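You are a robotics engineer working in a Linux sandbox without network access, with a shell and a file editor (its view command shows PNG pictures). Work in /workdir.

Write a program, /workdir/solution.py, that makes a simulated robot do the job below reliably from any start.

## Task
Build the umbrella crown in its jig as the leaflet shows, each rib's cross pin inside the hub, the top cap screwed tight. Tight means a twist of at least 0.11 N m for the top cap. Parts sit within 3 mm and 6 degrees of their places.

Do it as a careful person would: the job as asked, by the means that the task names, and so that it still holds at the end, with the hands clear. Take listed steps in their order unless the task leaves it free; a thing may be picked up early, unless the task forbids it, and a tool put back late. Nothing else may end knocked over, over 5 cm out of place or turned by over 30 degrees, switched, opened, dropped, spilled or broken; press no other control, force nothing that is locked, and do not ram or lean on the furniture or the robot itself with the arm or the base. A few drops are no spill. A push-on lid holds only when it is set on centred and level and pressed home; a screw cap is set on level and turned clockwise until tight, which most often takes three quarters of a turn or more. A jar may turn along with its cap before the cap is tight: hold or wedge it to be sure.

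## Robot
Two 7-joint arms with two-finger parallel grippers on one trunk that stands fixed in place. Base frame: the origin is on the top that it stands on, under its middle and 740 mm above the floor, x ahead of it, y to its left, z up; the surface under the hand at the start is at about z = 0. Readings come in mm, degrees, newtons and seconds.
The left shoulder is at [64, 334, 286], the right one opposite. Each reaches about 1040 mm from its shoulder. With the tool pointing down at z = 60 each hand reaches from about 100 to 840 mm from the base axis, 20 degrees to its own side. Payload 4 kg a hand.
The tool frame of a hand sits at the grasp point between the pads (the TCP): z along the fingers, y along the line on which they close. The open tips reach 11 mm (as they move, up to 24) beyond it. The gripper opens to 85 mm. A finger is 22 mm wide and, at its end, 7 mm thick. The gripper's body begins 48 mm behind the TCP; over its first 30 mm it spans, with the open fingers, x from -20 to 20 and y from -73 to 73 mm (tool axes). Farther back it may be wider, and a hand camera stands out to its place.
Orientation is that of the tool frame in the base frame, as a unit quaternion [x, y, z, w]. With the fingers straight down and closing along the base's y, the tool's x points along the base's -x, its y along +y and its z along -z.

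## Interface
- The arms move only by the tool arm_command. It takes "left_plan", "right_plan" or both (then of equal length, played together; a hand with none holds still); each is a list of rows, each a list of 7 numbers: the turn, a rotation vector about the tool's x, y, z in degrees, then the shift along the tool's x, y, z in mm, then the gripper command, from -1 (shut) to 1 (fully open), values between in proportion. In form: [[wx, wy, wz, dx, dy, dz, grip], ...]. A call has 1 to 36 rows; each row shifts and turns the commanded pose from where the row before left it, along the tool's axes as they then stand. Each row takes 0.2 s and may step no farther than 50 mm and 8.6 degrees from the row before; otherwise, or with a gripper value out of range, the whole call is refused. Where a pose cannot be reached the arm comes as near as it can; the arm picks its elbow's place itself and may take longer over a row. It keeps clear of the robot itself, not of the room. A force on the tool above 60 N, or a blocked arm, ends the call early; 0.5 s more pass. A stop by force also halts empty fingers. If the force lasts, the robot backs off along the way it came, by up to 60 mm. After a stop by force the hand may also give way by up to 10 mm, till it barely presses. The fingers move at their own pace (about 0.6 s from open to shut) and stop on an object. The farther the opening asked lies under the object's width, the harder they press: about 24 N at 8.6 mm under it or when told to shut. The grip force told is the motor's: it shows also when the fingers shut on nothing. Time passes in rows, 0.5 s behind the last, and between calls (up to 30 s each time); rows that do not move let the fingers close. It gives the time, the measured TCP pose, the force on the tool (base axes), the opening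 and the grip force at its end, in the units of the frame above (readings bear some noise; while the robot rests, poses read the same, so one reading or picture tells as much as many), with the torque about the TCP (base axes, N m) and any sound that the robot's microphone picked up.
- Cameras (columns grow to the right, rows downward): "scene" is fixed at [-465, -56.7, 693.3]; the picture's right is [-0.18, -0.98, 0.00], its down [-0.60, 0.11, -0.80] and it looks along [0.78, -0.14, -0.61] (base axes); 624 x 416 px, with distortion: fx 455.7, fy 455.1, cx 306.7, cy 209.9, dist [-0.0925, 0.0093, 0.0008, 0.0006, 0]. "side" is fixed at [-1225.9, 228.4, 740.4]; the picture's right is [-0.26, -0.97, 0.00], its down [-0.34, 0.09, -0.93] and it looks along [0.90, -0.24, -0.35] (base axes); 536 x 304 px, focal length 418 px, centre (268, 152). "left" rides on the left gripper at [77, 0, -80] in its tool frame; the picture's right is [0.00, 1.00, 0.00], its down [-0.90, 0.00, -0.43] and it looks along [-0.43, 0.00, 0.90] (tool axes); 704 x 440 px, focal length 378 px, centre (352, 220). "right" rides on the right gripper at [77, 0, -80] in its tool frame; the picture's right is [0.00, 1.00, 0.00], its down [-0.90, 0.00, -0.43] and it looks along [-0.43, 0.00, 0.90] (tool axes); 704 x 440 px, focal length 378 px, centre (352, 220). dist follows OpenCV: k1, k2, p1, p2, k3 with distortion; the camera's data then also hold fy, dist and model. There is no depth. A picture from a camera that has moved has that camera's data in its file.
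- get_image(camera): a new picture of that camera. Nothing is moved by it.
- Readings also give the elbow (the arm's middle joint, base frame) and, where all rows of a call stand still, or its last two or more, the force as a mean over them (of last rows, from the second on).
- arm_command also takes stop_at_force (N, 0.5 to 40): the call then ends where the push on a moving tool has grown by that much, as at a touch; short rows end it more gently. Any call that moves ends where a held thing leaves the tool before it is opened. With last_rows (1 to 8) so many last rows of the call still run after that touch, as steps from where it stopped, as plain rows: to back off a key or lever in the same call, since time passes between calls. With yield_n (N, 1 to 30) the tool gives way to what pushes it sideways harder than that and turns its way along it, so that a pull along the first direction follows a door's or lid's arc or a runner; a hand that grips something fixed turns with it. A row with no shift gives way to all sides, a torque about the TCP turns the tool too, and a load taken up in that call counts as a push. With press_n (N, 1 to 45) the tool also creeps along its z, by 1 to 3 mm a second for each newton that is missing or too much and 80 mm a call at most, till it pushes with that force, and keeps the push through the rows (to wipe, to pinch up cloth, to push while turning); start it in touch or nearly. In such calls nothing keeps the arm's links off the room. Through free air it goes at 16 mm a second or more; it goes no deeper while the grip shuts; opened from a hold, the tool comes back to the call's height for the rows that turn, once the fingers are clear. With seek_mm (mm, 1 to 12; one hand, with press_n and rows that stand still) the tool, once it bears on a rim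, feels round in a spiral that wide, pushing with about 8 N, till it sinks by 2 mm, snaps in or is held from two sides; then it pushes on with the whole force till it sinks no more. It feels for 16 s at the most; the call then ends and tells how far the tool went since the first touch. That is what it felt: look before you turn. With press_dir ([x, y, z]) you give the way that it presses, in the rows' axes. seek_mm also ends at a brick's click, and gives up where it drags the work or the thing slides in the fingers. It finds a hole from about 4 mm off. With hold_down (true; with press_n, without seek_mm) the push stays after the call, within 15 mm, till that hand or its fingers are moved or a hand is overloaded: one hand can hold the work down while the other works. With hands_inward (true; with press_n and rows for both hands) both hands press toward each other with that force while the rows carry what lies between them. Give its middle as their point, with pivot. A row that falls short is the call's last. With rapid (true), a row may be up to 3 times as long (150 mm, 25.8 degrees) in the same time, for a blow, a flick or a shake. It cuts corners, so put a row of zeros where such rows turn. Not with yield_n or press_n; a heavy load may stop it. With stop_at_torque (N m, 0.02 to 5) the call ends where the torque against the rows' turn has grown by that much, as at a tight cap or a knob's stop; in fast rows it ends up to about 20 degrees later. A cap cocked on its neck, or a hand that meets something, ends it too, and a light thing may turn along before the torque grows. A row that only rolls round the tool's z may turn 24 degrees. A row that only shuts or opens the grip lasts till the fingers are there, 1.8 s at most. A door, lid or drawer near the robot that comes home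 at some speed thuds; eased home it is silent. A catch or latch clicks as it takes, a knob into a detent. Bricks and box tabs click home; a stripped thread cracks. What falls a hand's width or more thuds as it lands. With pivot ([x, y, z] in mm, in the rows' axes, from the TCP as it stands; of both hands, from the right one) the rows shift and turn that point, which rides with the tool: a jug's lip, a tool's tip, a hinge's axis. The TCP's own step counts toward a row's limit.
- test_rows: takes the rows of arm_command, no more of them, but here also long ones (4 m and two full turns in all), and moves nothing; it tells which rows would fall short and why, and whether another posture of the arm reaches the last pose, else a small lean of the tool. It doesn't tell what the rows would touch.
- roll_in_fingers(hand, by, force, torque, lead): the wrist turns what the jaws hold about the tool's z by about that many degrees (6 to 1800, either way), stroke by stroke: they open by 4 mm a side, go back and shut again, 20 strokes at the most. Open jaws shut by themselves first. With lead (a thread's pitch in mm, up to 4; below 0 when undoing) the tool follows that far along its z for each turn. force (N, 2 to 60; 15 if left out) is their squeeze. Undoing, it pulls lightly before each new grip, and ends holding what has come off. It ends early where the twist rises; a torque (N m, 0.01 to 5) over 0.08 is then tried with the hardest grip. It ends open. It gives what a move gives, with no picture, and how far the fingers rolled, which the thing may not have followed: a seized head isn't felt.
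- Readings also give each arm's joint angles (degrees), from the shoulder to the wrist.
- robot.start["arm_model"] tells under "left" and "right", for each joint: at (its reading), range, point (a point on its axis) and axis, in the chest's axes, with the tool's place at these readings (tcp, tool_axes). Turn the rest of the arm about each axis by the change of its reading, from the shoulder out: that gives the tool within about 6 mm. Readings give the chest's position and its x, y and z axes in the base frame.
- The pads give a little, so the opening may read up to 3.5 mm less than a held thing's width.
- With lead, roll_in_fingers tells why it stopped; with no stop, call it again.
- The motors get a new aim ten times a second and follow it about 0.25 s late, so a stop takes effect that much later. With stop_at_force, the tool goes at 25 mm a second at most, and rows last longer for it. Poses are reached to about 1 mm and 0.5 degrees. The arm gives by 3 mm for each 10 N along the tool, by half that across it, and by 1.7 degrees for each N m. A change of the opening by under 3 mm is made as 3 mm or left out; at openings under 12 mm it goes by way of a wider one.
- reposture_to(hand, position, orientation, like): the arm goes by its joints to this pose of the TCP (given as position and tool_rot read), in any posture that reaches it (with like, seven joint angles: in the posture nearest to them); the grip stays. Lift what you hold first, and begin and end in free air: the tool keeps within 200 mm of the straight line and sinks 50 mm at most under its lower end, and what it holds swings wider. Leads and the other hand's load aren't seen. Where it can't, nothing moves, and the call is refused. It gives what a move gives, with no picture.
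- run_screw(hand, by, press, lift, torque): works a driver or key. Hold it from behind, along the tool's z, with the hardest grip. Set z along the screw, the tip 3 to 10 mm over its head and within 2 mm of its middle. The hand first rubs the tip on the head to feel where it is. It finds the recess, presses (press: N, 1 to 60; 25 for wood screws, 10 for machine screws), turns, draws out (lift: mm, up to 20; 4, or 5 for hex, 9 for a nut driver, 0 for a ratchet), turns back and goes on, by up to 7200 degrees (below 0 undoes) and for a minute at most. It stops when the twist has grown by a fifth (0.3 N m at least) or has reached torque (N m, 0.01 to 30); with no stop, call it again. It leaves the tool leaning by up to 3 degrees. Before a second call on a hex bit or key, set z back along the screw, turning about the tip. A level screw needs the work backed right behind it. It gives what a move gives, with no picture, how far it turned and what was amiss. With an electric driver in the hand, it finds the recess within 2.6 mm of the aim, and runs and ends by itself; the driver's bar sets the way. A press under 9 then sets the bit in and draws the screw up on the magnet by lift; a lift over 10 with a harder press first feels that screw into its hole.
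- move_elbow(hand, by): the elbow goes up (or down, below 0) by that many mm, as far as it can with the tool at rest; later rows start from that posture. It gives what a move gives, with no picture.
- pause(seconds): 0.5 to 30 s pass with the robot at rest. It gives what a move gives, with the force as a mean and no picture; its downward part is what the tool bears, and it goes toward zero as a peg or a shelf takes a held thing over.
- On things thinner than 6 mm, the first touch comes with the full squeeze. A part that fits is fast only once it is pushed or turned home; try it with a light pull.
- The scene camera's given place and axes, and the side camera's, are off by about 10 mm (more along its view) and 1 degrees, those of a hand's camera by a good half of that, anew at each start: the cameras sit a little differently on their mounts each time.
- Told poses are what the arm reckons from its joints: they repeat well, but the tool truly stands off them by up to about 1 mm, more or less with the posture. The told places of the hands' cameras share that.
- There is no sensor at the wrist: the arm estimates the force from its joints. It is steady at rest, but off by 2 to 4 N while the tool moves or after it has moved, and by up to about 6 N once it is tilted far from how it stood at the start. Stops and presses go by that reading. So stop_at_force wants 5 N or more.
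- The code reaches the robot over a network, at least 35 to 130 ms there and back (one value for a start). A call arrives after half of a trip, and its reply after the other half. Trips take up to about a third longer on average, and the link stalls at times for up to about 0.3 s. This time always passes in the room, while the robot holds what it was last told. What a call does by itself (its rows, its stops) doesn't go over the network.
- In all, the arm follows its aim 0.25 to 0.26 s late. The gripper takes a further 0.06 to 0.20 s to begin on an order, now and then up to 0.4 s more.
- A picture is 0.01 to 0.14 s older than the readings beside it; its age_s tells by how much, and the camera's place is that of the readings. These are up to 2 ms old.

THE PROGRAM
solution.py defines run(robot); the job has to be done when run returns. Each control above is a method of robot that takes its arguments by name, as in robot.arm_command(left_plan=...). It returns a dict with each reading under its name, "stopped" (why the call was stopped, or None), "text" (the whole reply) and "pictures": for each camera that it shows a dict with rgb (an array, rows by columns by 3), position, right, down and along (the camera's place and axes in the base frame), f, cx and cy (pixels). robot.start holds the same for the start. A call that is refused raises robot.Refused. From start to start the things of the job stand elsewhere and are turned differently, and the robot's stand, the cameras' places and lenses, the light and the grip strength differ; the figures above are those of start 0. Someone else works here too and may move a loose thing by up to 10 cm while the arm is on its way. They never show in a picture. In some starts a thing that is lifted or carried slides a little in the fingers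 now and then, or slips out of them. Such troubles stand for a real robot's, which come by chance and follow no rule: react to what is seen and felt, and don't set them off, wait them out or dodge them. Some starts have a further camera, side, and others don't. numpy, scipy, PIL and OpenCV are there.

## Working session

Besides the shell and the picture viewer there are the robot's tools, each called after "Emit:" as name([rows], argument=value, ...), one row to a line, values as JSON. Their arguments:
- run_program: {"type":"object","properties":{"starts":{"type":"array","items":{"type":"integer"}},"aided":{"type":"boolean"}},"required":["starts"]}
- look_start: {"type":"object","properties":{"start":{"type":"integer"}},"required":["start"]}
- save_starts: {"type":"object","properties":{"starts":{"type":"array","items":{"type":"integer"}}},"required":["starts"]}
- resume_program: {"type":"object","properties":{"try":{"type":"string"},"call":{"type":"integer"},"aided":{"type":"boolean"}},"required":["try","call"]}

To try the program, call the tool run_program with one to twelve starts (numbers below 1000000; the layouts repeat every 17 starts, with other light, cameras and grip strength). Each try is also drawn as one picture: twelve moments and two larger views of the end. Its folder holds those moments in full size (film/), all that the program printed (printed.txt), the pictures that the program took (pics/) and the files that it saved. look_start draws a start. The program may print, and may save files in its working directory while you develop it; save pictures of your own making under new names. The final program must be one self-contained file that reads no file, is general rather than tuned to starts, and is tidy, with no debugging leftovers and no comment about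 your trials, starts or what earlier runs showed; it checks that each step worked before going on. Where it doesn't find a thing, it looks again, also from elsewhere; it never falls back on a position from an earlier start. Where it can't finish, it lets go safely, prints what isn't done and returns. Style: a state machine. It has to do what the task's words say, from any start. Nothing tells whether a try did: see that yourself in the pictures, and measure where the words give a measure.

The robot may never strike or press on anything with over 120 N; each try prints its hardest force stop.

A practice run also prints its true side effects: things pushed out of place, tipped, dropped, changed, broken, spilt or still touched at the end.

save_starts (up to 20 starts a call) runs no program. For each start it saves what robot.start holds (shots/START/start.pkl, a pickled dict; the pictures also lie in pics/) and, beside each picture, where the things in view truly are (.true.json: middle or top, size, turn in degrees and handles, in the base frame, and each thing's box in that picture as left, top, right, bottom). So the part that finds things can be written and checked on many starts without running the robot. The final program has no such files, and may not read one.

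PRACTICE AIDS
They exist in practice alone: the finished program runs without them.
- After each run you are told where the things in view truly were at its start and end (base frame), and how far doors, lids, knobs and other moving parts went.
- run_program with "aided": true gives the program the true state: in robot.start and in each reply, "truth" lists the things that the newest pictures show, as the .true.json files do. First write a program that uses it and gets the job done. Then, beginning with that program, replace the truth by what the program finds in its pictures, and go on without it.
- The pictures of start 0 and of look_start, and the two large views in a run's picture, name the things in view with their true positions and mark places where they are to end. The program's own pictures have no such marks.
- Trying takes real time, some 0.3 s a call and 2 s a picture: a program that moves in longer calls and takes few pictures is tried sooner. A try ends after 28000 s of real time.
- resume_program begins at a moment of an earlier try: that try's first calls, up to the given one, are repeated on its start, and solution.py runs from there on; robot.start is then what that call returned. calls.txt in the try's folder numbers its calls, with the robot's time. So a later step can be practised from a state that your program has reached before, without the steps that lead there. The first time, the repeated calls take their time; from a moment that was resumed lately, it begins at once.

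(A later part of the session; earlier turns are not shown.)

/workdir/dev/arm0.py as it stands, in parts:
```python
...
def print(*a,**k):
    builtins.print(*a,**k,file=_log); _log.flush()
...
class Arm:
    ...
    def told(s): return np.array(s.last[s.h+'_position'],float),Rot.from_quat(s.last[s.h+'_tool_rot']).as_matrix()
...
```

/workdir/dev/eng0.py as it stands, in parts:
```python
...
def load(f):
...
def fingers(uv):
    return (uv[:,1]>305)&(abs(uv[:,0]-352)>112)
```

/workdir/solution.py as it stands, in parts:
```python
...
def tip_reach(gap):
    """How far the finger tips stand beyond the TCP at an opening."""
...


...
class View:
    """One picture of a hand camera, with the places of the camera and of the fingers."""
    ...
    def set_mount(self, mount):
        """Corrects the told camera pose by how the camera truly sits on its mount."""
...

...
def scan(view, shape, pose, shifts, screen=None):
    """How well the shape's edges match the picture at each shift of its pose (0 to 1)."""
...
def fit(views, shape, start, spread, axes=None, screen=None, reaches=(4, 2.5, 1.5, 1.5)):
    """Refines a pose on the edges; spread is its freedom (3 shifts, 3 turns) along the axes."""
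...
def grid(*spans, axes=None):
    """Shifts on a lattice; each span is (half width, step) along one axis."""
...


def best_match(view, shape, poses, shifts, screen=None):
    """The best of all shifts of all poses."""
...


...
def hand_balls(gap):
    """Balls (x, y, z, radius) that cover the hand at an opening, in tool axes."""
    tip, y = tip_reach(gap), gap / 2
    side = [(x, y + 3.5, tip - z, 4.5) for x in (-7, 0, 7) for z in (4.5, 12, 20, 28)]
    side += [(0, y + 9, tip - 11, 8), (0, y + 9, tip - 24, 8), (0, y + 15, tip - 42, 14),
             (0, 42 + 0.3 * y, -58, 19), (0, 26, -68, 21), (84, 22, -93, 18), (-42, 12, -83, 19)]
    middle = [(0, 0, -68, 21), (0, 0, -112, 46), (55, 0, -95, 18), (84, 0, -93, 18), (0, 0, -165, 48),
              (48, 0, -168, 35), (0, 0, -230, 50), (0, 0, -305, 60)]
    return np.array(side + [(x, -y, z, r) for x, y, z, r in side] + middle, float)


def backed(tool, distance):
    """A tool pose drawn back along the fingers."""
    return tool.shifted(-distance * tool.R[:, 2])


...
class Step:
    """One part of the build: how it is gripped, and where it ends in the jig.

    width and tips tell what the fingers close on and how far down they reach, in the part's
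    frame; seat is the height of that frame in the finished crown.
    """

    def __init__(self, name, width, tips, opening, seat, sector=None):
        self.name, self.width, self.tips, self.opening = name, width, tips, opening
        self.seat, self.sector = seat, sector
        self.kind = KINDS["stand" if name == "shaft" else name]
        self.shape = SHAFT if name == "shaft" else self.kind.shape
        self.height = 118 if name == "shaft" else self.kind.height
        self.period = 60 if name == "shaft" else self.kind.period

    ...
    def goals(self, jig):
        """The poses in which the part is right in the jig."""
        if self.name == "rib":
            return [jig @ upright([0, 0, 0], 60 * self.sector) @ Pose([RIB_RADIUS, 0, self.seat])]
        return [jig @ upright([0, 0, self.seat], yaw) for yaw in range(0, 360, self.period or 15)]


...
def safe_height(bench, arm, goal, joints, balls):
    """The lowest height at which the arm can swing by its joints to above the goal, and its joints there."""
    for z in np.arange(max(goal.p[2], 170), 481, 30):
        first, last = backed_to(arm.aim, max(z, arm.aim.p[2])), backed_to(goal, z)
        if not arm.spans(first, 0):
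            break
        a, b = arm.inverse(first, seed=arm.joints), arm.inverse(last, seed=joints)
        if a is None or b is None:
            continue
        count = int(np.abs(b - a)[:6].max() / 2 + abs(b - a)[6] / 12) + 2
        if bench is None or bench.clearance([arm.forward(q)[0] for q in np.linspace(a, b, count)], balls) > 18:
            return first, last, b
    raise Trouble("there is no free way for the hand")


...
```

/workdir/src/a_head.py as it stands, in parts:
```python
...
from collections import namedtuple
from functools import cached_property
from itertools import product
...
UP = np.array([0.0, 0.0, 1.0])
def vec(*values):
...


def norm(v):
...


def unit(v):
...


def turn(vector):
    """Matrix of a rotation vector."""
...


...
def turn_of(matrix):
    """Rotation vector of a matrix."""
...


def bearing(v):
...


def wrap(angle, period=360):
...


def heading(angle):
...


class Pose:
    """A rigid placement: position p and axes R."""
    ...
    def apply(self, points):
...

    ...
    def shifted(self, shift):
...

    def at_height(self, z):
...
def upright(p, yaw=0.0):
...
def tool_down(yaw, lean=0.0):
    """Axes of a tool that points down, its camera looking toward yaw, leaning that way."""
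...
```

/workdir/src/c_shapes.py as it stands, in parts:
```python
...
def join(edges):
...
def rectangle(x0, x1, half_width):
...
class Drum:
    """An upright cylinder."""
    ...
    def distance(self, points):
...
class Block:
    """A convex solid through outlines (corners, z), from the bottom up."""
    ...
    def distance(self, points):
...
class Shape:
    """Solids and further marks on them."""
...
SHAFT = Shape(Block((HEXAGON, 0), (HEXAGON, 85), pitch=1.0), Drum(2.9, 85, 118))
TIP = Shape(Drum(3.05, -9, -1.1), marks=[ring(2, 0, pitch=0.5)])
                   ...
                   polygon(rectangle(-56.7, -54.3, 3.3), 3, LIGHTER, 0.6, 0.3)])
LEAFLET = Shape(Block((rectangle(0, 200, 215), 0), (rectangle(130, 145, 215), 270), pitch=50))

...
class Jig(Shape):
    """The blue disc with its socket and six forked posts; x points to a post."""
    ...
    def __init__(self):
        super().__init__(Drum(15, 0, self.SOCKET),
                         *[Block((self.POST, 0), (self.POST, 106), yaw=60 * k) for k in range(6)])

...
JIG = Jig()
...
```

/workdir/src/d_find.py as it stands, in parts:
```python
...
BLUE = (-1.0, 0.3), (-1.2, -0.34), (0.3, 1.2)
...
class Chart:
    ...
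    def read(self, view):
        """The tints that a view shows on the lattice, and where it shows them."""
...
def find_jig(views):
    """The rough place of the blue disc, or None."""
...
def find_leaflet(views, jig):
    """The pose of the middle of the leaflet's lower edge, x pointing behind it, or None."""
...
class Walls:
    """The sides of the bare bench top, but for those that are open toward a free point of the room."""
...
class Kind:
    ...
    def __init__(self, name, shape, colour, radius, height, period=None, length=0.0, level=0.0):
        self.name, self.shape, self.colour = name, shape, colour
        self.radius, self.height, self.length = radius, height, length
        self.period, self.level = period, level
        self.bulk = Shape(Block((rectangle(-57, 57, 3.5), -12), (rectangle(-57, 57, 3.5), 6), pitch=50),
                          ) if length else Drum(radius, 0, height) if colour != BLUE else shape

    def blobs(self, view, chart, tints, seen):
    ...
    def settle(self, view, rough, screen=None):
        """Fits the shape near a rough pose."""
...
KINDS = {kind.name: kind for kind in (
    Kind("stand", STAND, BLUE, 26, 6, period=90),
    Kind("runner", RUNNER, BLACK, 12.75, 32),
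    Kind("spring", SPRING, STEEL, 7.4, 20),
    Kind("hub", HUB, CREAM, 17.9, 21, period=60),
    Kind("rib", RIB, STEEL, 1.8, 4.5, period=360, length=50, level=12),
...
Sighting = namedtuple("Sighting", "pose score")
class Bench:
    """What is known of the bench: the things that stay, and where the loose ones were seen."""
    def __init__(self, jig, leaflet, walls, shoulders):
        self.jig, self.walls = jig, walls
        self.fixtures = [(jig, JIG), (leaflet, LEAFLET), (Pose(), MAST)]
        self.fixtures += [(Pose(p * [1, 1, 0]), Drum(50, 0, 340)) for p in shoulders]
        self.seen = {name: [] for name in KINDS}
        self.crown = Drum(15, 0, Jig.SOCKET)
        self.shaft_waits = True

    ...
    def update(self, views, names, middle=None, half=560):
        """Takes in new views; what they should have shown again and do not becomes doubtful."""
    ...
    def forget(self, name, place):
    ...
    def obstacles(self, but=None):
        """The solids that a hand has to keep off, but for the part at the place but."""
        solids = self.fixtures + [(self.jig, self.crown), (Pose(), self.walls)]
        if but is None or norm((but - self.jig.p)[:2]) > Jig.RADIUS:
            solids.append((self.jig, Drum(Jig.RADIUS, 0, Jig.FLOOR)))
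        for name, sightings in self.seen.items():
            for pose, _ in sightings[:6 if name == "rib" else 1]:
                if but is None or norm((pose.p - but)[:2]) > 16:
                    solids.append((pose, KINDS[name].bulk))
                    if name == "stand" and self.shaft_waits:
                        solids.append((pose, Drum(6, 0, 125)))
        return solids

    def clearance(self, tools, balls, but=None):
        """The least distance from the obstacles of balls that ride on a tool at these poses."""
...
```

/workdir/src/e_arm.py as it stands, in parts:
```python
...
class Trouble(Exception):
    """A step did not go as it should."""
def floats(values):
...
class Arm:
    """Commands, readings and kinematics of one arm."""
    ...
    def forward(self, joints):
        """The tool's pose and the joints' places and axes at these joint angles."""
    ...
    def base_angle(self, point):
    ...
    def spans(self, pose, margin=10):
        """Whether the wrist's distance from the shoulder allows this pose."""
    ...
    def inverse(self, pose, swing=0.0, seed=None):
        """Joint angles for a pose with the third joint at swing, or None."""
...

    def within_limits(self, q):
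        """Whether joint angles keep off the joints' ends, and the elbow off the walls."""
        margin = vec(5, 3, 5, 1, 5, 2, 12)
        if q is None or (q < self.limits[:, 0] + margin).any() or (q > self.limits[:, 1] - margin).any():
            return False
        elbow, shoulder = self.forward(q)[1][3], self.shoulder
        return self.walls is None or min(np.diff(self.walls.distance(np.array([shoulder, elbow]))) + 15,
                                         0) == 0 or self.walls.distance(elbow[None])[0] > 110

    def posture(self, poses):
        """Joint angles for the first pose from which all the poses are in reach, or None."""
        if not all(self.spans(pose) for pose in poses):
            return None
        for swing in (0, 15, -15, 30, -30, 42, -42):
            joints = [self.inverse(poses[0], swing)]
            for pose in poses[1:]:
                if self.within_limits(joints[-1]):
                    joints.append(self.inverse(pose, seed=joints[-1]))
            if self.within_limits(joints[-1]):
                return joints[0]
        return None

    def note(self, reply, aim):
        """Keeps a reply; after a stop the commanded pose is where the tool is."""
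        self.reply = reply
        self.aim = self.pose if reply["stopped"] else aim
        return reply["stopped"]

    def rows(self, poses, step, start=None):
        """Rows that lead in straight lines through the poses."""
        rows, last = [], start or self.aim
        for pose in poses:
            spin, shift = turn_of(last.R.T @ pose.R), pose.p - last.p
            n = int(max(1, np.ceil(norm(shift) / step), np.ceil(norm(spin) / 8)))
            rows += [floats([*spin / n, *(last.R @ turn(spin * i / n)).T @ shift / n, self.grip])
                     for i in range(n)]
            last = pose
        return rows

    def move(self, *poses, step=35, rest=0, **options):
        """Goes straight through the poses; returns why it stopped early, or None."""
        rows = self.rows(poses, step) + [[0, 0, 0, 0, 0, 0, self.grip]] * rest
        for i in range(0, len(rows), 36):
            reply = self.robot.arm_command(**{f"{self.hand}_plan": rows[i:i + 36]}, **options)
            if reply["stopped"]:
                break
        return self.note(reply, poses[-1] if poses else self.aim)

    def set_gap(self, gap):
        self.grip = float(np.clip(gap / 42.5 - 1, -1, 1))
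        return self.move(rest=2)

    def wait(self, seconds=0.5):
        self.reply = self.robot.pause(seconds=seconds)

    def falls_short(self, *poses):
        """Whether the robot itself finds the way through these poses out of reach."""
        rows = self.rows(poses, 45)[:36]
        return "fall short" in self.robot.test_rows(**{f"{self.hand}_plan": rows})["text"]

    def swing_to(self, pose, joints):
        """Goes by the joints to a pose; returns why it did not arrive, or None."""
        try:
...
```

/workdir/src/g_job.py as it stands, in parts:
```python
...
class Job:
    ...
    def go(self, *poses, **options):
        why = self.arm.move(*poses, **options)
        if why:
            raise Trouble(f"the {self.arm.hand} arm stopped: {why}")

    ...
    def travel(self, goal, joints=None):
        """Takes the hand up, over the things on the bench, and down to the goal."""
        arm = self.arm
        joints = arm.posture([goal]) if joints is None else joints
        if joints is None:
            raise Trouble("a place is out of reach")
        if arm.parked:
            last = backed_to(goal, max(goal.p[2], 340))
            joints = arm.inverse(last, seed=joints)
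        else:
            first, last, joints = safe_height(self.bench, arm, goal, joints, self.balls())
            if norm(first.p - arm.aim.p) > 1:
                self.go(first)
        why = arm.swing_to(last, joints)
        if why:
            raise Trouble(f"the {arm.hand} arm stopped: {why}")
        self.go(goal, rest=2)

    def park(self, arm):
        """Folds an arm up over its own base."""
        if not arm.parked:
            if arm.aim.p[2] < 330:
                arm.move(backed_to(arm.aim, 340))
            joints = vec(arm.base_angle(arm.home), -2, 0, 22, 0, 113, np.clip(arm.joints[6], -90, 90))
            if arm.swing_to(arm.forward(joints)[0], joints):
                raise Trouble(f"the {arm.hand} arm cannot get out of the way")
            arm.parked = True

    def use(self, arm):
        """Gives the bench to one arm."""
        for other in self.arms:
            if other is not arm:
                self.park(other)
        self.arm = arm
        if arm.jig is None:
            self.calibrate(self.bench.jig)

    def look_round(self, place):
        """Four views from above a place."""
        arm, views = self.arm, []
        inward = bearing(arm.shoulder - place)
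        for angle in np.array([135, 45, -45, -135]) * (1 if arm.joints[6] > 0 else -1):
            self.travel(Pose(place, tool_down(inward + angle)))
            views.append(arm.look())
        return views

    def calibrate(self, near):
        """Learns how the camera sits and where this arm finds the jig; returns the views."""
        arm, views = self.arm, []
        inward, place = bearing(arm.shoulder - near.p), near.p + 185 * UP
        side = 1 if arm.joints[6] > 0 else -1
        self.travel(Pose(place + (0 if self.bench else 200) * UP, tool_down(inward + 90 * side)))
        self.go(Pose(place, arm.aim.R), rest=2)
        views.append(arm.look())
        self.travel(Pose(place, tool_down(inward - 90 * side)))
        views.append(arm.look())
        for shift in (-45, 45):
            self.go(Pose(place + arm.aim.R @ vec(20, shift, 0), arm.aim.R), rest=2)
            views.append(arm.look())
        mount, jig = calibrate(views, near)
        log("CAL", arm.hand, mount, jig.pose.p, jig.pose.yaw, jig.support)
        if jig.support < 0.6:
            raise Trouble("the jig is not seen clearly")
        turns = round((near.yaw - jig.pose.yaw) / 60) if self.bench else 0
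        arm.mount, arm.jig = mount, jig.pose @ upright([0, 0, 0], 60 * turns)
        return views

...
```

```bash
cd /workdir && head -3 runs/017_start23/calls.txt; cat build.py; python3 - <<'E'
s=open('src/e_arm.py').read()
a=s.index('    def within_limits'); b=s.index('    def posture')
s=s[:a]+'''    def within_limits(self, q):
        """Whether joint angles keep off the joints' ends, and the elbow off the walls."""
        margin = vec(5, 3, 5, 1, 5, 2, 12)
        if q is None or (q < self.limits[:, 0] + margin).any() or (q > self.limits[:, 1] - margin).any():
            return False
        if self.walls is None:
            return True
        shoulder, elbow = self.walls.distance(np.array([self.shoulder, self.forward(q)[1][3]]))
        return elbow > min(110, shoulder - 15)

'''+s[b:]
a=s.index('    def note(')
s=s[:a]+'''    def note(self, reply, aim):
        """Keeps a reply and the commanded pose; returns why the call stopped early, or None."""
        self.reply, why = reply, reply["stopped"]
        if why and "row's line" in why:
            way = unit(aim.p - self.aim.p)
            aim = aim.shifted(way * ((self.pose.p - aim.p) @ way))
        elif why:
            aim = self.pose
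        self.aim = aim
        return why

    def rows(self, poses, step):
        """Rows that lead in straight lines through the poses."""
        rows, last = [], self.aim
        for pose in poses:
            spin, shift = turn_of(last.R.T @ pose.R), pose.p - last.p
            n = int(max(1, np.ceil(norm(shift) / step), np.ceil(norm(spin) / 8)))
            rows += [floats([*spin / n, *(last.R @ turn(spin * i / n)).T @ shift / n, self.grip])
                     for i in range(n)]
            last = pose
        return rows

    def move(self, *poses, step=35, rest=0, **options):
        """Goes straight through the poses; returns why it stopped early, or None."""
        rows = self.rows(poses, step) + [[0, 0, 0, 0, 0, 0, self.grip]] * rest
        for i in range(0, len(rows), 36):
            reply = self.robot.arm_command(**{f"{self.hand}_plan": rows[i:i + 36]}, **options)
            if reply["stopped"]:
                break
        return self.note(reply, poses[-1] if poses else self.aim)

    def press(self, force, *poses, **options):
        """Presses straight down while it goes through the poses."""
        why = self.move(*poses, rest=2, press_n=force, press_dir=floats(-UP @ self.aim.R), **options)
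        self.aim = self.pose if why else self.pose.shifted(-0.35 * force * UP)
        return why

    def screw(self, angle, torque):
        """Turns what the fingers hold clockwise, stroke by stroke; returns the robot's account."""
        reply = self.robot.roll_in_fingers(hand=self.hand, by=angle, force=15, torque=torque, lead=1.0)
        self.note(reply, self.aim)
        self.aim, self.grip = self.pose, self.gap / 42.5 - 1
        return reply["text"]

    def ask_gap(self, gap):
        """Sets the opening that the next rows ask for."""
        self.grip = float(np.clip(gap / 42.5 - 1, -1, 1))

    def set_gap(self, gap):
        self.ask_gap(gap)
        return self.move(rest=2)

    def swing_to(self, pose, joints):
        """Goes by the joints to a pose; returns why it did not arrive, or None."""
        try:
            reply = self.robot.reposture_to(
                hand=self.hand, position=floats(pose.p), like=floats(joints),
                orientation=floats(Rotation.from_matrix(pose.R).as_quat()))
        except self.robot.Refused as refusal:
            return str(refusal)
        self.parked = False
        return self.note(reply, pose)

    def look(self):
        picture = self.robot.get_image(camera=self.hand)["pictures"][self.hand]
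        return View(picture, self.hand, self.gap, self.mount)


'''
open('src/e_arm.py','w').write(s)

s=open('src/c_shapes.py').read()
s=s.replace("(self.POST, 106)","(self.POST, 111.5)")
open('src/c_shapes.py','w').write(s)
s=open('src/a_head.py').read()
s=s.replace("from functools import cached_property","from functools import cached_property, lru_cache")
open('src/a_head.py','w').write(s)

s=open('src/d_find.py').read()
s=s.replace('''        self.crown = Drum(15, 0, Jig.SOCKET)
''','''        self.built = []
''')
s=s.replace('''        solids = self.fixtures + [(self.jig, self.crown), (Pose(), self.walls)]
        if but is None or norm((but - self.jig.p)[:2]) > Jig.RADIUS:
            solids.append((self.jig, Drum(Jig.RADIUS, 0, Jig.FLOOR)))
''','''        solids = self.fixtures + self.built + [(self.jig, DISC), (Pose(), self.walls)]
''')
s=s.replace('''        self.bulk = Shape(Block((rectangle(-57, 57, 3.5), -12), (rectangle(-57, 57, 3.5), 6), pitch=50),
                          ) if length else Drum(radius, 0, height) if colour != BLUE else shape
''','''        self.bulk = RIB_BULK if length else shape
''')
open('src/d_find.py','w').write(s)
s=open('src/c_shapes.py').read()
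s=s.replace('''LEAFLET = Shape(''','''RIB_BULK = Block((rectangle(-57, 57, 3), 0), (rectangle(-57, 57, 3), 6), pitch=50)
DISC = Drum(112, 0, 8.4)
LEAFLET = Shape(''',1)
open('src/c_shapes.py','w').write(s)
E
cat > src/f_plan.py <<'E'
# ---------------------------------------------------------------- planning


@lru_cache(maxsize=None)
def hand_balls(gap):
    """Balls (x, y, z, radius) that cover the hand at an opening, in tool axes."""
    tip, y = tip_reach(gap), gap / 2
    side = [(x, y + 3.5, tip - z, 4.5) for x in (-7, 0, 7) for z in (4.5, 12, 20, 28)]
    side += [(0, y + 9, tip - 11, 8), (0, y + 9, tip - 24, 8), (0, y + 15, tip - 42, 14),
             (0, 42 + 0.3 * y, -58, 19), (0, 26, -68, 21), (84, 22, -93, 18), (-42, 12, -83, 19)]
    middle = [(0, 0, -68, 20), (0, 0, -112, 46), (55, 0, -95, 18), (84, 0, -93, 18), (0, 0, -165, 48),
              (48, 0, -168, 35), (0, 0, -230, 50), (0, 0, -305, 60)]
    return np.array(side + [(x, -y, z, r) for x, y, z, r in side] + middle, float)


def backed(tool, distance):
    """A tool pose drawn back along the fingers."""
    return tool.shifted(-distance * tool.R[:, 2])


TIP_HEIGHT = 130.0
RIB_GRIP, RIB_RADIUS = -12.0, 55.5 + 8.6


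class Step:
    """One part of the build: how it is gripped, and where it ends in the jig.

    width is what the fingers close on, and depths how far down they may reach in the part's frame.
    seat is the height of that frame in the crown, entry where it meets the crown on its way down,
    and hover where it waits for a look at both.
    """

    def __init__(self, name, width, depths, seat, entry=TIP_HEIGHT, hover=TIP_HEIGHT + 38, sector=0):
        self.name, self.width, self.depths, self.sector = name, width, depths, sector
        self.seat, self.entry, self.hover = seat, entry, hover
        self.kind = KINDS["stand" if name == "shaft" else name]
        self.shape = SHAFT if name == "shaft" else self.kind.shape
        self.height = 118 if name == "shaft" else self.kind.height
        self.period = 60 if name == "shaft" else self.kind.period

    def grips(self, part, leans):
        """The ways to grip the part: tool pose, opening and cost."""
        spacing = {"rib": 360, "shaft": 60}.get(self.name, 15)
        spares = (11, 7) if self.name == "rib" else (16, 8)
        for yaw, lean, depth, spare in product(part.yaw + np.arange(0, 360, spacing), leans, self.depths, spares):
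            R = tool_down(yaw, lean)
            corner = vec(11 * np.sign(lean), 0, tip_reach(self.width))
            place = part.apply([RIB_GRIP if self.name == "rib" else 0, 0, depth])
            yield (Pose(place - 3 * np.sign(lean) * heading(yaw) - R @ corner, R), self.width + spare,
                   abs(lean) / 6 + 5 * (depth != self.depths[0]) + 6 * (spare != spares[0]))

    def goals(self, jig):
        """The poses in which the part is right in the jig."""
        if self.name == "rib":
            return [jig @ upright([0, 0, 0], 60 * self.sector) @ Pose([RIB_RADIUS, 0, self.seat])]
        return [jig @ upright([0, 0, self.seat], yaw) for yaw in range(0, 360, self.period or 15)]

    def balls(self, held):
        """Balls that cover the part where it is held."""
        if self.name == "rib":
            points, radius = [(x, 0, 2) for x in range(-55, 56, 10)], 5
        else:
            radius = 6 if self.name == "shaft" else self.kind.radius
            points = [(0, 0, z) for z in np.arange(0.7 * radius, max(self.height, radius), 10)]
        return np.c_[held.apply(points), np.full(len(points), radius)]


STEPS = [Step("shaft", 9, [62, 76], 12, entry=34, hover=46),
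         Step("runner", 25.7, [22, 26.5], 34),
         Step("spring", 14.5, [7, 12], 66),
         Step("hub", 36, [9, 13], 87.3),
         *[Step("rib", 3.7, [-1], 103, entry=112, hover=140, sector=sector) for sector in range(6)],
         Step("plate", 16.5, [3.8], 108.3, hover=TIP_HEIGHT + 46),
         Step("washer", 22, [0.9], 117.3),
         Step("cap", 28, [4, 11], 123.3)]

Plan = namedtuple("Plan", "arm tool opening joints room")


def best_plan(bench, options, entrance, but=None, least=1.5):
    """The best of the options (arm, tool pose, opening, cost) that has room and is in reach.

    entrance gives the pose from which the hand comes straight to a tool pose.
    """
    best = None
    for arm, tool, opening, cost in sorted(options, key=lambda option: option[3]):
        if best and cost >= best[0]:
            break
        first = entrance(tool)
        if not (arm.spans(first) and arm.spans(tool)):
            continue
        way = [Pose(p, tool.R) for p in np.linspace(first.p, tool.p, 9)]
        room = bench.clearance(way, hand_balls(opening), but)
        cost += 1.5 * max(0, 6 - room)
        joints = arm.posture([first, tool]) if room > least and not (best and cost >= best[0]) else None
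        if joints is not None:
            cost += abs(joints[2]) / 8 + max(0, abs(joints[6]) - 120) / 15
            cost += abs(joints[6] - arm.joints[6]) / 50
            if not best or cost < best[0]:
                best = cost, Plan(arm, tool, opening, joints, room)
    return best and best[1]


def free_way(bench, arm, goal, joints, balls):
    """Where a swing by the joints to above the goal begins and ends, and the joints there; or None."""
    best = None
    for z in np.arange(max(goal.p[2], 160), 481, 25):
        first, last = arm.aim.at_height(max(z, arm.aim.p[2])), goal.at_height(z)
        if not (arm.spans(first, 0) and arm.spans(last, 0)) and best:
            break
        a, b = arm.inverse(first, seed=arm.joints), arm.inverse(last, seed=joints)
        if a is None or b is None:
            continue
        count = int(np.abs(b - a)[:6].max() / 2 + abs(b - a)[6] / 12) + 2
        room = bench.clearance([arm.forward(q)[0] for q in np.linspace(a, b, count)], balls) if bench else 99
        cost = z / 50 + max(0, 18 - room)
        if room > 1 and (not best or cost < best[0]):
            best = cost, (first, last, b)
        if room > 18:
            break
    return best and best[1]


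E
cat > src/g_move.py <<'E'
# ---------------------------------------------------------------- both arms over the bench


class Hands:
    """Moves one arm at a time over the bench and keeps the other out of its way."""

    def __init__(self, robot):
        self.arms = [Arm(robot, "right"), Arm(robot, "left")]
        self.arm, self.bench = self.arms[0], None
        self.load = np.zeros((0, 4))

    def go(self, *poses, **options):
        self.insist(self.arm.move(*poses, **options))

    def insist(self, why):
        if why:
            raise Trouble(f"the {self.arm.hand} arm stopped: {why}")

    def travel(self, goal, joints=None, detour=True):
        """Takes the hand up, over the things on the bench, and down to the goal."""
        arm = self.arm
        joints = arm.posture([goal]) if joints is None else joints
        if joints is None:
            raise Trouble("a place is out of reach")
        if arm.parked:
            last = next((pose for pose in map(goal.at_height, range(340, int(goal.p[2]), -30))
                         if arm.spans(pose)), goal)
            way = arm.aim, last, arm.inverse(last, seed=joints)
        else:
            way = free_way(self.bench, arm, goal, joints, np.vstack([hand_balls(round(arm.gap)), self.load]))
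        if way is None and detour:
            self.travel(self.lobby(), detour=False)
            return self.travel(goal, joints, detour=False)
        if way is None:
            raise Trouble("there is no free way for the hand")
        first, last, joints = way
        if norm(first.p - arm.aim.p) > 1:
            self.go(first, step=45)
        self.insist(arm.swing_to(last, joints))
        self.go(goal, rest=2 if norm(goal.p - last.p) > 1 else 1)

    def lobby(self):
        """A pose in the open, from which the hand gets to any place."""
        arm, place = self.arm, self.bench.jig.p + 280 * UP
        return Pose(place, arm.aim.R if len(self.load) else tool_down(bearing(arm.shoulder - place)))

    def park(self, arm):
        """Folds an arm up over its own base."""
        if arm.parked:
            return
        self.arm = arm
        if self.bench and (arm.aim.tilt > 5 or not arm.spans(arm.aim.at_height(340))
                           or norm((arm.aim.p - arm.shoulder)[:2]) < 200):
            self.travel(self.lobby())
        self.go(arm.aim.at_height(max(340, arm.aim.p[2])), step=45)
        joints = vec(arm.base_angle(arm.home), -2, 0, 22, 0, 113, np.clip(arm.joints[6], -90, 90))
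        self.insist(arm.swing_to(arm.forward(joints)[0], joints))
        arm.parked = True

    def use(self, arm):
        """Gives the bench to one arm."""
        for other in self.arms:
            if other is not arm:
                self.park(other)
        self.arm = arm
        if arm.jig is None:
            self.calibrate(self.bench.jig)

    def look_round(self, place):
        """Four views from above a place."""
        arm, views = self.arm, []
        inward = bearing(arm.shoulder - place)
        for angle in np.array([135, 45, -45, -135]) * (1 if arm.joints[6] > 0 else -1):
            self.travel(Pose(place, tool_down(inward + angle)))
            views.append(arm.look())
        return views

    def calibrate(self, near):
        """Learns how the camera sits and where this arm finds the jig; returns the views."""
        arm, views = self.arm, []
        inward, place = bearing(arm.shoulder - near.p), near.p + 185 * UP
        side = 1 if arm.joints[6] > 0 else -1
        self.travel(Pose(place + (0 if self.bench else 200) * UP, tool_down(inward + 90 * side)))
        self.go(Pose(place, arm.aim.R), rest=2)
        views.append(arm.look())
        self.travel(Pose(place, tool_down(inward - 90 * side)))
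        views.append(arm.look())
        for shift in (-45, 45):
            self.go(Pose(place + arm.aim.R @ vec(20, shift, 0), arm.aim.R), rest=2)
            views.append(arm.look())
        mount, jig = calibrate(views, near)
        log("CAL", arm.hand, mount, jig.pose.p, jig.pose.yaw, jig.support)
        if jig.support < 0.6:
            raise Trouble("the jig is not seen clearly")
        turns = round((near.yaw - jig.pose.yaw) / 60) if self.bench else 0
        arm.mount, arm.jig = mount, jig.pose @ upright([0, 0, 0], 60 * turns)
        return views


E
git init -q 2>/dev/null; rm -f src/g_job.py.bak; mv src/g_job.py v/g_job_old.py; cat > src/h_job.py <<'E'
# ---------------------------------------------------------------- the job


class Job(Hands):
    """The state machine: each state is a method that returns the next one."""

    def __init__(self, robot):
        super().__init__(robot)
        self.room = np.array(robot.start["pictures"]["scene"]["position"])
        self.todo, self.troubles = list(STEPS), 0
        self.part = self.plan = self.goal = self.held = None

    @property
    def step(self):
        return self.todo[0]

    def hold(self, held):
        """Notes where the part is in the hand; None if the hand is empty."""
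        self.held = held
        self.load = np.zeros((0, 4)) if held is None else self.step.balls(held)

    # -------- finding

    def survey(self):
        views = []
        for arm in self.arms:
            arm.move(arm.aim.at_height(400))
        for arm in self.arms:
            self.arm = arm
            views += self.look_round(arm.aim.p)
            if arm is self.arms[0]:
                self.park(arm)
        near = find_jig(views)
        if near is None:
            raise Trouble("the jig is not found")
        views += self.calibrate(near)
        for view in views:
            if view.hand == self.arm.hand:
                view.set_mount(self.arm.mount)
        leaflet = find_leaflet(views, self.arm.jig)
        walls = Walls(views, self.arm.jig, [arm.shoulder for arm in self.arms], self.room)
        for arm in self.arms:
            arm.walls = walls
        self.bench = Bench(self.arm.jig, leaflet, walls, [arm.shoulder for arm in self.arms])
        self.bench.update(views, list(KINDS))
        log("SEEN", leaflet.p, leaflet.yaw, {n: [(s.pose.p[:2].round().tolist(), round(s.score, 2)) for s in v[:6]] for n, v in self.bench.seen.items()})
        return self.choose

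    def choose(self):
        """Picks the part for the next step and a way to grip it."""
        if not self.todo:
            return self.finish
        step = self.step
        log("STEP", step.name, step.sector)
        for pose, _ in self.bench.seen[step.kind.name][:6 if step.name == "rib" else 1]:
            self.part = pose.shifted(6 * UP) if step.name == "shaft" else pose
            self.plan = self.plan_grip() or self.plan_grip(least=-8)
            if self.plan:
                return self.approach
        raise Trouble(f"no {step.name} is seen that a hand can grip")

    def entrance(self, tool, gap=90):
        """A gripping pose drawn back till the finger tips are a gap clear of the part."""
        return backed(tool, max(0, self.part.p[2] + self.step.height + 24 - tool.p[2]) + gap)

    def plan_grip(self, least=1.5):
        for leans in ([0], [12, -12, 24, -24, 36, -36]):
            options = [(arm, tool, opening, cost + 12 * (arm is not self.arm))
                       for tool, opening, cost in self.step.grips(self.part, leans) for arm in self.arms]
            plan = best_plan(self.bench, options, self.entrance, self.part.p, least)
            if plan:
                log("PLAN", plan.arm.hand, plan.tool.p, wrap(plan.tool.yaw + 180), plan.tool.tilt, plan.opening, plan.joints.round(), plan.room)
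                return plan
        return None

    def shaft_on(self, stand, view):
        """The shaft's pose in its stand: its flats lie along one pair of the stand's sides."""
        shifts = grid((1.2, 0.3), (1.2, 0.3), (0, 1))
        poses = [stand @ upright([0, 0, 6], yaw) for yaw in (0, 30)]
        log("HEX", stand.yaw, np.array([scan(view, SHAFT, p, shifts).max() for p in poses]))
        return max(poses, key=lambda pose: scan(view, SHAFT, pose, shifts).max())

    def approach(self):
        """Looks at the part from above, and from near by once the grip is settled."""
        step = self.step
        self.use(self.plan.arm)
        arm = self.arm
        arm.ask_gap(self.plan.opening)
        self.travel(self.entrance(self.plan.tool), self.plan.joints)
        view = arm.look()
        wanted = {s.kind.name for s in self.todo}
        fresh = self.bench.update([view], wanted, self.part.p, 130)[step.kind.name]
        log("REFIND", [(s.pose.p.round(1).tolist(), round(s.pose.yaw, 1), round(s.score, 2)) for s in fresh])
        fresh = [s.pose for s in fresh if s.score > 0.12]
        if not fresh:
            raise Trouble(f"the {step.name} is not where it was seen")
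        part = min(fresh, key=lambda pose: norm(pose.p - self.part.p))
        self.part = self.shaft_on(part, view) if step.name == "shaft" else part
        self.plan = self.plan_grip()
        if self.plan is None:
            raise Trouble(f"there is no room to grip the {step.name}")
        if self.plan.arm is not arm:
            return self.approach
        arm.ask_gap(self.plan.opening)
        high = self.entrance(self.plan.tool)
        if norm(high.p - arm.aim.p) > 25 or np.abs(self.plan.joints - arm.joints).max() > 12:
            self.travel(high, self.plan.joints)
        self.go(high, self.entrance(self.plan.tool, 20), rest=2)
        found = step.kind.settle(arm.look(), part)
        log("NEAR", found.pose.p - part.p, wrap(found.pose.yaw - part.yaw, step.kind.period or 1), found.support)
        if found.support < 0.4 or norm(found.pose.p - part.p) > 4:
            raise Trouble(f"the {step.name} is no longer where it was seen")
        spin = wrap(found.pose.yaw - part.yaw, step.kind.period) if step.kind.period else 0
        change = upright(found.pose.p, spin) @ Pose(-part.p)
        self.part, self.plan = change @ self.part, self.plan._replace(tool=change @ self.plan.tool)
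        return self.grasp

    # -------- handling

    def grasp(self):
        step, arm, tool = self.step, self.arm, self.plan.tool
        self.go(self.entrance(tool, 4), step=16)
        self.go(tool, step=5, rest=1, stop_at_force=9)
        arm.set_gap(0)
        found = fit([arm.look()], step.shape, self.part, [2, 2, 0, 0, 0, 3 if step.period else 0])
        held = arm.pose.inverse() @ (self.part if step.name == "shaft" else found.pose)
        if step.name == "shaft":
            held.p[1] = 0
        log("GRIP", arm.gap, "held", held.p, found.pose.p - self.part.p, found.pose.yaw - self.part.yaw, found.support)
        if abs(arm.gap - step.width) > 2.2:
            raise Trouble(f"the fingers missed the {step.name}")
        self.hold(held)
        if step.name == "shaft":
            self.bench.shaft_waits = False
        else:
            self.bench.forget(step.kind.name, self.part.p)
        if step.name == "shaft":
            self.go(arm.aim.shifted(30 * UP), step=10)
        return self.set_down if tool.tilt > 5 and step.name != "shaft" else self.carry

    def carry(self):
        """Takes the part over the crown."""
        step, arm = self.step, self.arm
        options = [(arm, goal @ self.held.inverse(), step.width + 10, 0) for goal in step.goals(arm.jig)]
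        plan = best_plan(self.bench, options, lambda tool: tool.shifted((step.hover - step.seat) * UP), least=-3)
        if plan is None:
            return self.set_down
        self.goal = plan.tool @ self.held
        log("PLACE", plan.tool.p, wrap(plan.tool.yaw + 180), plan.joints.round(), plan.room)
        self.travel(self.goal.at_height(step.hover) @ self.held.inverse(), plan.joints)
        return self.aim

    def aim(self):
        """Measures the part in the hand against the socket or the shaft's tip."""
        step, arm = self.step, self.arm
        view = arm.look()
        found = fit([view], step.shape, arm.pose @ self.held,
                    [1.5, 1.5, 0, 0, 1 if step.name == "shaft" else 0, 0], axes=arm.pose.R)
        log("HOVER", (arm.pose.inverse() @ found.pose).p - self.held.p, found.support, "free", *[((arm.pose.inverse() @ f.pose).p - self.held.p, turn_of(arm.pose.R.T @ f.pose.R @ self.held.R.T), round(f.support, 2)) for f in [fit([view], step.shape, found.pose, [4, 1.5, 4, 0, 6, 0], axes=arm.pose.R)]])
        self.hold(arm.pose.inverse() @ found.pose)
        if step.name == "shaft":
            target = fit([view], JIG, arm.jig, [2, 2, 0, 0, 0, 1])
        else:
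            target = find_tip(view, arm.jig)
        log("TARGET", target.pose.p - arm.jig.p, target.support, target.count)
        if target.support > 0.5:
            self.goal = self.goal.shifted((target.pose.p - arm.jig.p) * [1, 1, 0])
        return self.seat

    def seat(self):
        """Lowers the part till it bears; feels round where it bears too early."""
        step, arm = self.step, self.arm
        tool = self.goal @ self.held.inverse()
        self.go(tool.shifted((step.entry - step.seat + 5) * UP), step=14)
        end = tool.p[2] + (5 if step.name == "runner" else -4)
        for attempt in range(4):
            why = arm.move(arm.aim.at_height(end), step=5, stop_at_force=8)
            short = arm.pose.p[2] - tool.p[2]
            log("SEAT", step.name, (arm.pose @ self.held).p - self.goal.p, why)
            if why and "force" not in why:
                self.insist(why)
            if not why or short < (7 if step.name in ("runner", "cap") else 2) or attempt == 3:
                break
            arm.look()
            if step.name in ("shaft", "hub") and attempt == 1:
                pivot = (arm.pose @ self.held).p
                why = arm.press(6, *[upright(pivot, a) @ Pose(-pivot) @ arm.aim for a in (6, -6, 0)])
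            else:
                why = arm.press(9, seek_mm=2 + attempt)
            log("SEEK", (arm.pose @ self.held).p - self.goal.p, why)
            if arm.pose.p[2] - tool.p[2] < (7 if step.name in ("runner", "cap") else 2):
                break
        arm.look()
        return self.tighten if step.name == "cap" else self.release

    def tighten(self):
        arm = self.arm
        log("MARK")
        for _ in range(3):
            text = arm.screw(1080, 0.15)
            log("ROLL", text)
            arm.look()
            if "twist" in text:
                break
        return self.release

    def release(self):
        step, arm = self.step, self.arm
        arm.set_gap(step.width + 11)
        self.hold(None)
        self.go(arm.aim.at_height(TIP_HEIGHT + 45), step=25, rest=2)
        return self.check

    def check(self):
        """Looks whether the part sits in its place."""
        step, arm = self.step, self.arm
        view = arm.look()
        found = fit([view], step.shape, self.goal, [1.5, 1.5, 0, 0, 0, 2 if step.period else 0])
        log("CHECK", step.name, found.pose.p - self.goal.p, found.pose.yaw - self.goal.yaw, found.support, found.count)
        self.bench.built.append((step.goals(self.bench.jig)[0], RIB_BULK if step.name == "rib" else step.shape))
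        self.todo.pop(0)
        self.troubles = 0
        return self.choose

    def set_down(self):
        """Stands the part on a bare spot, where a hand can take it straight from above."""
        step, arm, bench = self.step, self.arm, self.bench
        here = (arm.pose @ self.held).p
        spots = [p for p in bench.walls.bare[::7] if 150 < norm(p - bench.jig.p) < 400
                 and 270 < norm((p - arm.shoulder)[:2]) < 600]
        for spot in sorted(spots, key=lambda p: norm(p - here) + norm(p - bench.jig.p))[:150]:
            if bench.clearance([Pose(spot)], np.array([[0, 0, 45, 45.0]])) < 0:
                continue
            options = [(arm, upright(spot, yaw) @ self.held.inverse(), step.width + 12, 0) for yaw in range(0, 360, 30)]
            plan = best_plan(bench, options, lambda tool: tool.shifted(90 * UP), least=6)
            if plan:
                break
        else:
            raise Trouble(f"there is no place to put the {step.name} down")
        log("SETDOWN", spot, plan.tool.p, plan.joints.round(), plan.room)
        self.travel(plan.tool.shifted(15 * UP), arm.inverse(plan.tool, seed=plan.joints))
        arm.move(plan.tool.shifted(-6 * UP), step=4, stop_at_force=6)
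        bench.seen[step.kind.name].insert(0, Sighting((arm.pose @ self.held).at_height(0), 1.0))
        arm.set_gap(step.width + 12)
        self.hold(None)
        self.go(backed(arm.aim, 50), step=15)
        return self.choose

    # -------- when something goes wrong

    def recover(self):
        arm = self.arm
        self.troubles += 1
        if self.troubles > 3 or self.bench is None:
            return None
        if self.held is not None and arm.gap > self.step.width / 2:
            return self.set_down
        if self.held is not None:
            self.part = (arm.pose @ self.held).at_height(0)
            self.hold(None)
        if arm.aim.p[2] < 170:
            arm.set_gap(min(85, self.step.width + 12))
            self.go(backed(arm.aim, 60), step=15)
        return self.search

    def search(self):
        arm = self.arm
        arm.ask_gap(85)
        place = self.part.p * [1, 1, 0] if self.part else self.bench.jig.p
        way = (place - arm.shoulder) * [1, 1, 0]
        lookout = arm.shoulder * [1, 1, 0] + unit(way) * np.clip(norm(way), 260, 600) + 230 * UP
        views = self.look_round(lookout)
        fresh = self.bench.update(views, [self.step.kind.name], place, 250)
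        log("SEARCH", [(s.pose.p.round(1).tolist(), round(s.score, 2)) for s in fresh[self.step.kind.name]])
        return self.choose

    def finish(self):
        self.go(self.arm.aim.at_height(230), rest=2)
        self.arm.look()
        return None


def run(robot):
    job = Job(robot)
    state = job.survey
    while state:
        log("STATE", state, job)
        try:
            state = state()
        except Trouble as trouble:
            log("TROUBLE", trouble)
            state = job.recover
E
cat >> src/d_find.py <<'E'
def find_tip(view, jig):
    """Fits the top of the shaft that stands in the jig."""
    near = best_match(view, TIP, [jig.shifted(TIP_HEIGHT * UP)], grid((2.4, 0.3), (2.4, 0.3), (0, 1)))
    return fit([view], TIP, near, [1, 1, 0, 0, 0, 0], reaches=(2, 1.5, 1.5))


E
cat > dev/wrap.py <<'E'


# ---- development wrapper
import builtins, pickle, os, base64, zlib, copyreg, io
np.set_printoptions(precision=2, suppress=True, linewidth=200, legacy="1.25")
_log = open("log.txt", "w")
_calls = [0]
class _P(pickle.Pickler):
    def persistent_id(self, o):
        if isinstance(o, _Robot): return "robot"
        if isinstance(o, dict) and "text" in o and "stopped" in o: return "reply"
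        if isinstance(o, Step): return ("step", STEPS.index(o))
        if isinstance(o, (Shape, Drum, Block)):
            for k, v in globals().items():
                if v is o: return ("global", k)
        if isinstance(o, type) and o.__name__ in globals() and globals()[o.__name__] is o: return ("global", o.__name__)
        return None
class _U(pickle.Unpickler):
    def persistent_load(self, k):
        return self.robot if k == "robot" else self.robot.start if k == "reply" else STEPS[k[1]] if k[0] == "step" else globals()[k[1]]
def log(*a):
    if a[0] == "STATE":
        try:
            with open(f"s{_calls[0]:04d}_{a[1].__name__}.pkl", "wb") as f: _P(f).dump(a[2])
        except Exception as e: builtins.print("PICKLE", e, file=_log)
        a = ("   >", a[1].__name__, "call", _calls[0])
    builtins.print(*a, file=_log); _log.flush()
class _Robot:
    def __init__(self, r): self.r, self.start, self.Refused = r, r.start, r.Refused
    def __getattr__(self, n):
        f = getattr(self.r, n)
        def call(**k):
            _calls[0] += 1
            return f(**k)
        return call
_n = [0]
_look = Arm.look
def _saving_look(self):
    v = _look(self)
    pickle.dump(dict(pic=dict(rgb=v.rgb.astype(np.uint8), f=v.focal, cx=v.centre[0], cy=v.centre[1], position=v.told.p, right=v.told.R[:, 0], down=v.told.R[:, 1], along=v.told.R[:, 2]),
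                     hand=self.hand, gap=self.gap, mount=self.mount, tool=(self.pose.p, self.pose.R), truth=self.reply.get("truth")), open(f"v{_n[0]:03d}.pkl", "wb"))
    log(f"   [v{_n[0]:03d}] {self.hand} {v.tool.p}"); _n[0] += 1
    return v
Arm.look = _saving_look
_note = Arm.note
def _noting(self, reply, aim):
    s = _note(self, reply, aim)
    extra = [l for l in reply["text"].split("\n") if not l.startswith(("left", "right", "chest", "time", "stopped", "truth"))]
    log(f"   . {self.hand[0]} t{reply.get('time')} aim {aim.p} y{wrap(aim.yaw+180):.0f} t{aim.tilt:.0f} err {self.pose.p - aim.p} F{self.read('ft_force')} g{self.gap} q{self.joints.round().astype(int)}", (s or "")[:110], " | ".join(extra)[:300])
    return s
Arm.note = _noting
_swing = Arm.swing_to
def _swinging(self, pose, joints):
    r = _swing(self, pose, joints)
    if r: log("   SWING FAILED", pose.p, joints.round(), r[:300])
    return r
Arm.swing_to = _swinging
_run = run
def _load(robot, blob):
    u = _U(io.BytesIO(zlib.decompress(base64.b64decode(blob)))); u.robot = robot
    return u.load()
def _loop(job, state):
    while state:
        log("STATE", state, job)
        try: state = state()
        except Trouble as trouble:
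            log("TROUBLE", trouble); state = job.recover
def run(robot):
    try:
        robot = _Robot(robot)
        if "_BLOB" in globals():
            _calls[0] = _CALL
            job = _load(robot, _BLOB)
            if "experiment" in globals(): experiment(job, robot)
            else: _loop(job, getattr(job, _STATE))
        else: _run(robot)
    except Exception:
        import traceback; log(traceback.format_exc()); builtins.print("EXC", traceback.format_exc()[-200:])
E
cat > lg.sh <<'E'
#!/bin/bash
# lg.sh start [width]: key lines of the last log
cat $(ls -d runs/*_start$1|tail -1)/log.txt | grep -v '^   \. \|^   \[v\|^   > \|^PLAN\|^SEEN\|^PLACE' | sed 's/stopped in row.*changed by.*/FORCE/; s/array//g' | cut -c1-${2:-150}
E
cat > mkres.py <<'E'
"""mkres.py RUN STATEFILE [experiment.py]: builds solution.py that resumes from a saved state"""
import sys,os,base64,zlib,subprocess
f=sys.argv[1]; call,state=os.path.basename(f)[1:-4].split('_',1)
open('v/blob.py','w').write(f'\n_CALL={int(call)}\n_STATE="{state}"\n_BLOB="{base64.b64encode(zlib.compress(open(f,"rb").read())).decode()}"\n')
subprocess.run(['python3','build.py','dev/wrap.py','v/blob.py']+sys.argv[2:]); print(os.path.dirname(f),int(call))
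E
rm -rf .git; python3 build.py dev/wrap.py && python3 -c "import crown" && python3 -m pyflakes solution.py 2>/dev/null | head
```

```text
1 1.0 s arm_command
2 1.8 s arm_command
3 2.9 s reposture_to
import sys,glob
text=''.join(open(f).read() for f in sorted(glob.glob('src/*.py'))).rstrip()+'\n'
open('crown.py','w').write(text)
for f in sys.argv[1:]: text+=open(f).read()
open('solution.py','w').write(text)
compile(text,'solution.py','exec')
```

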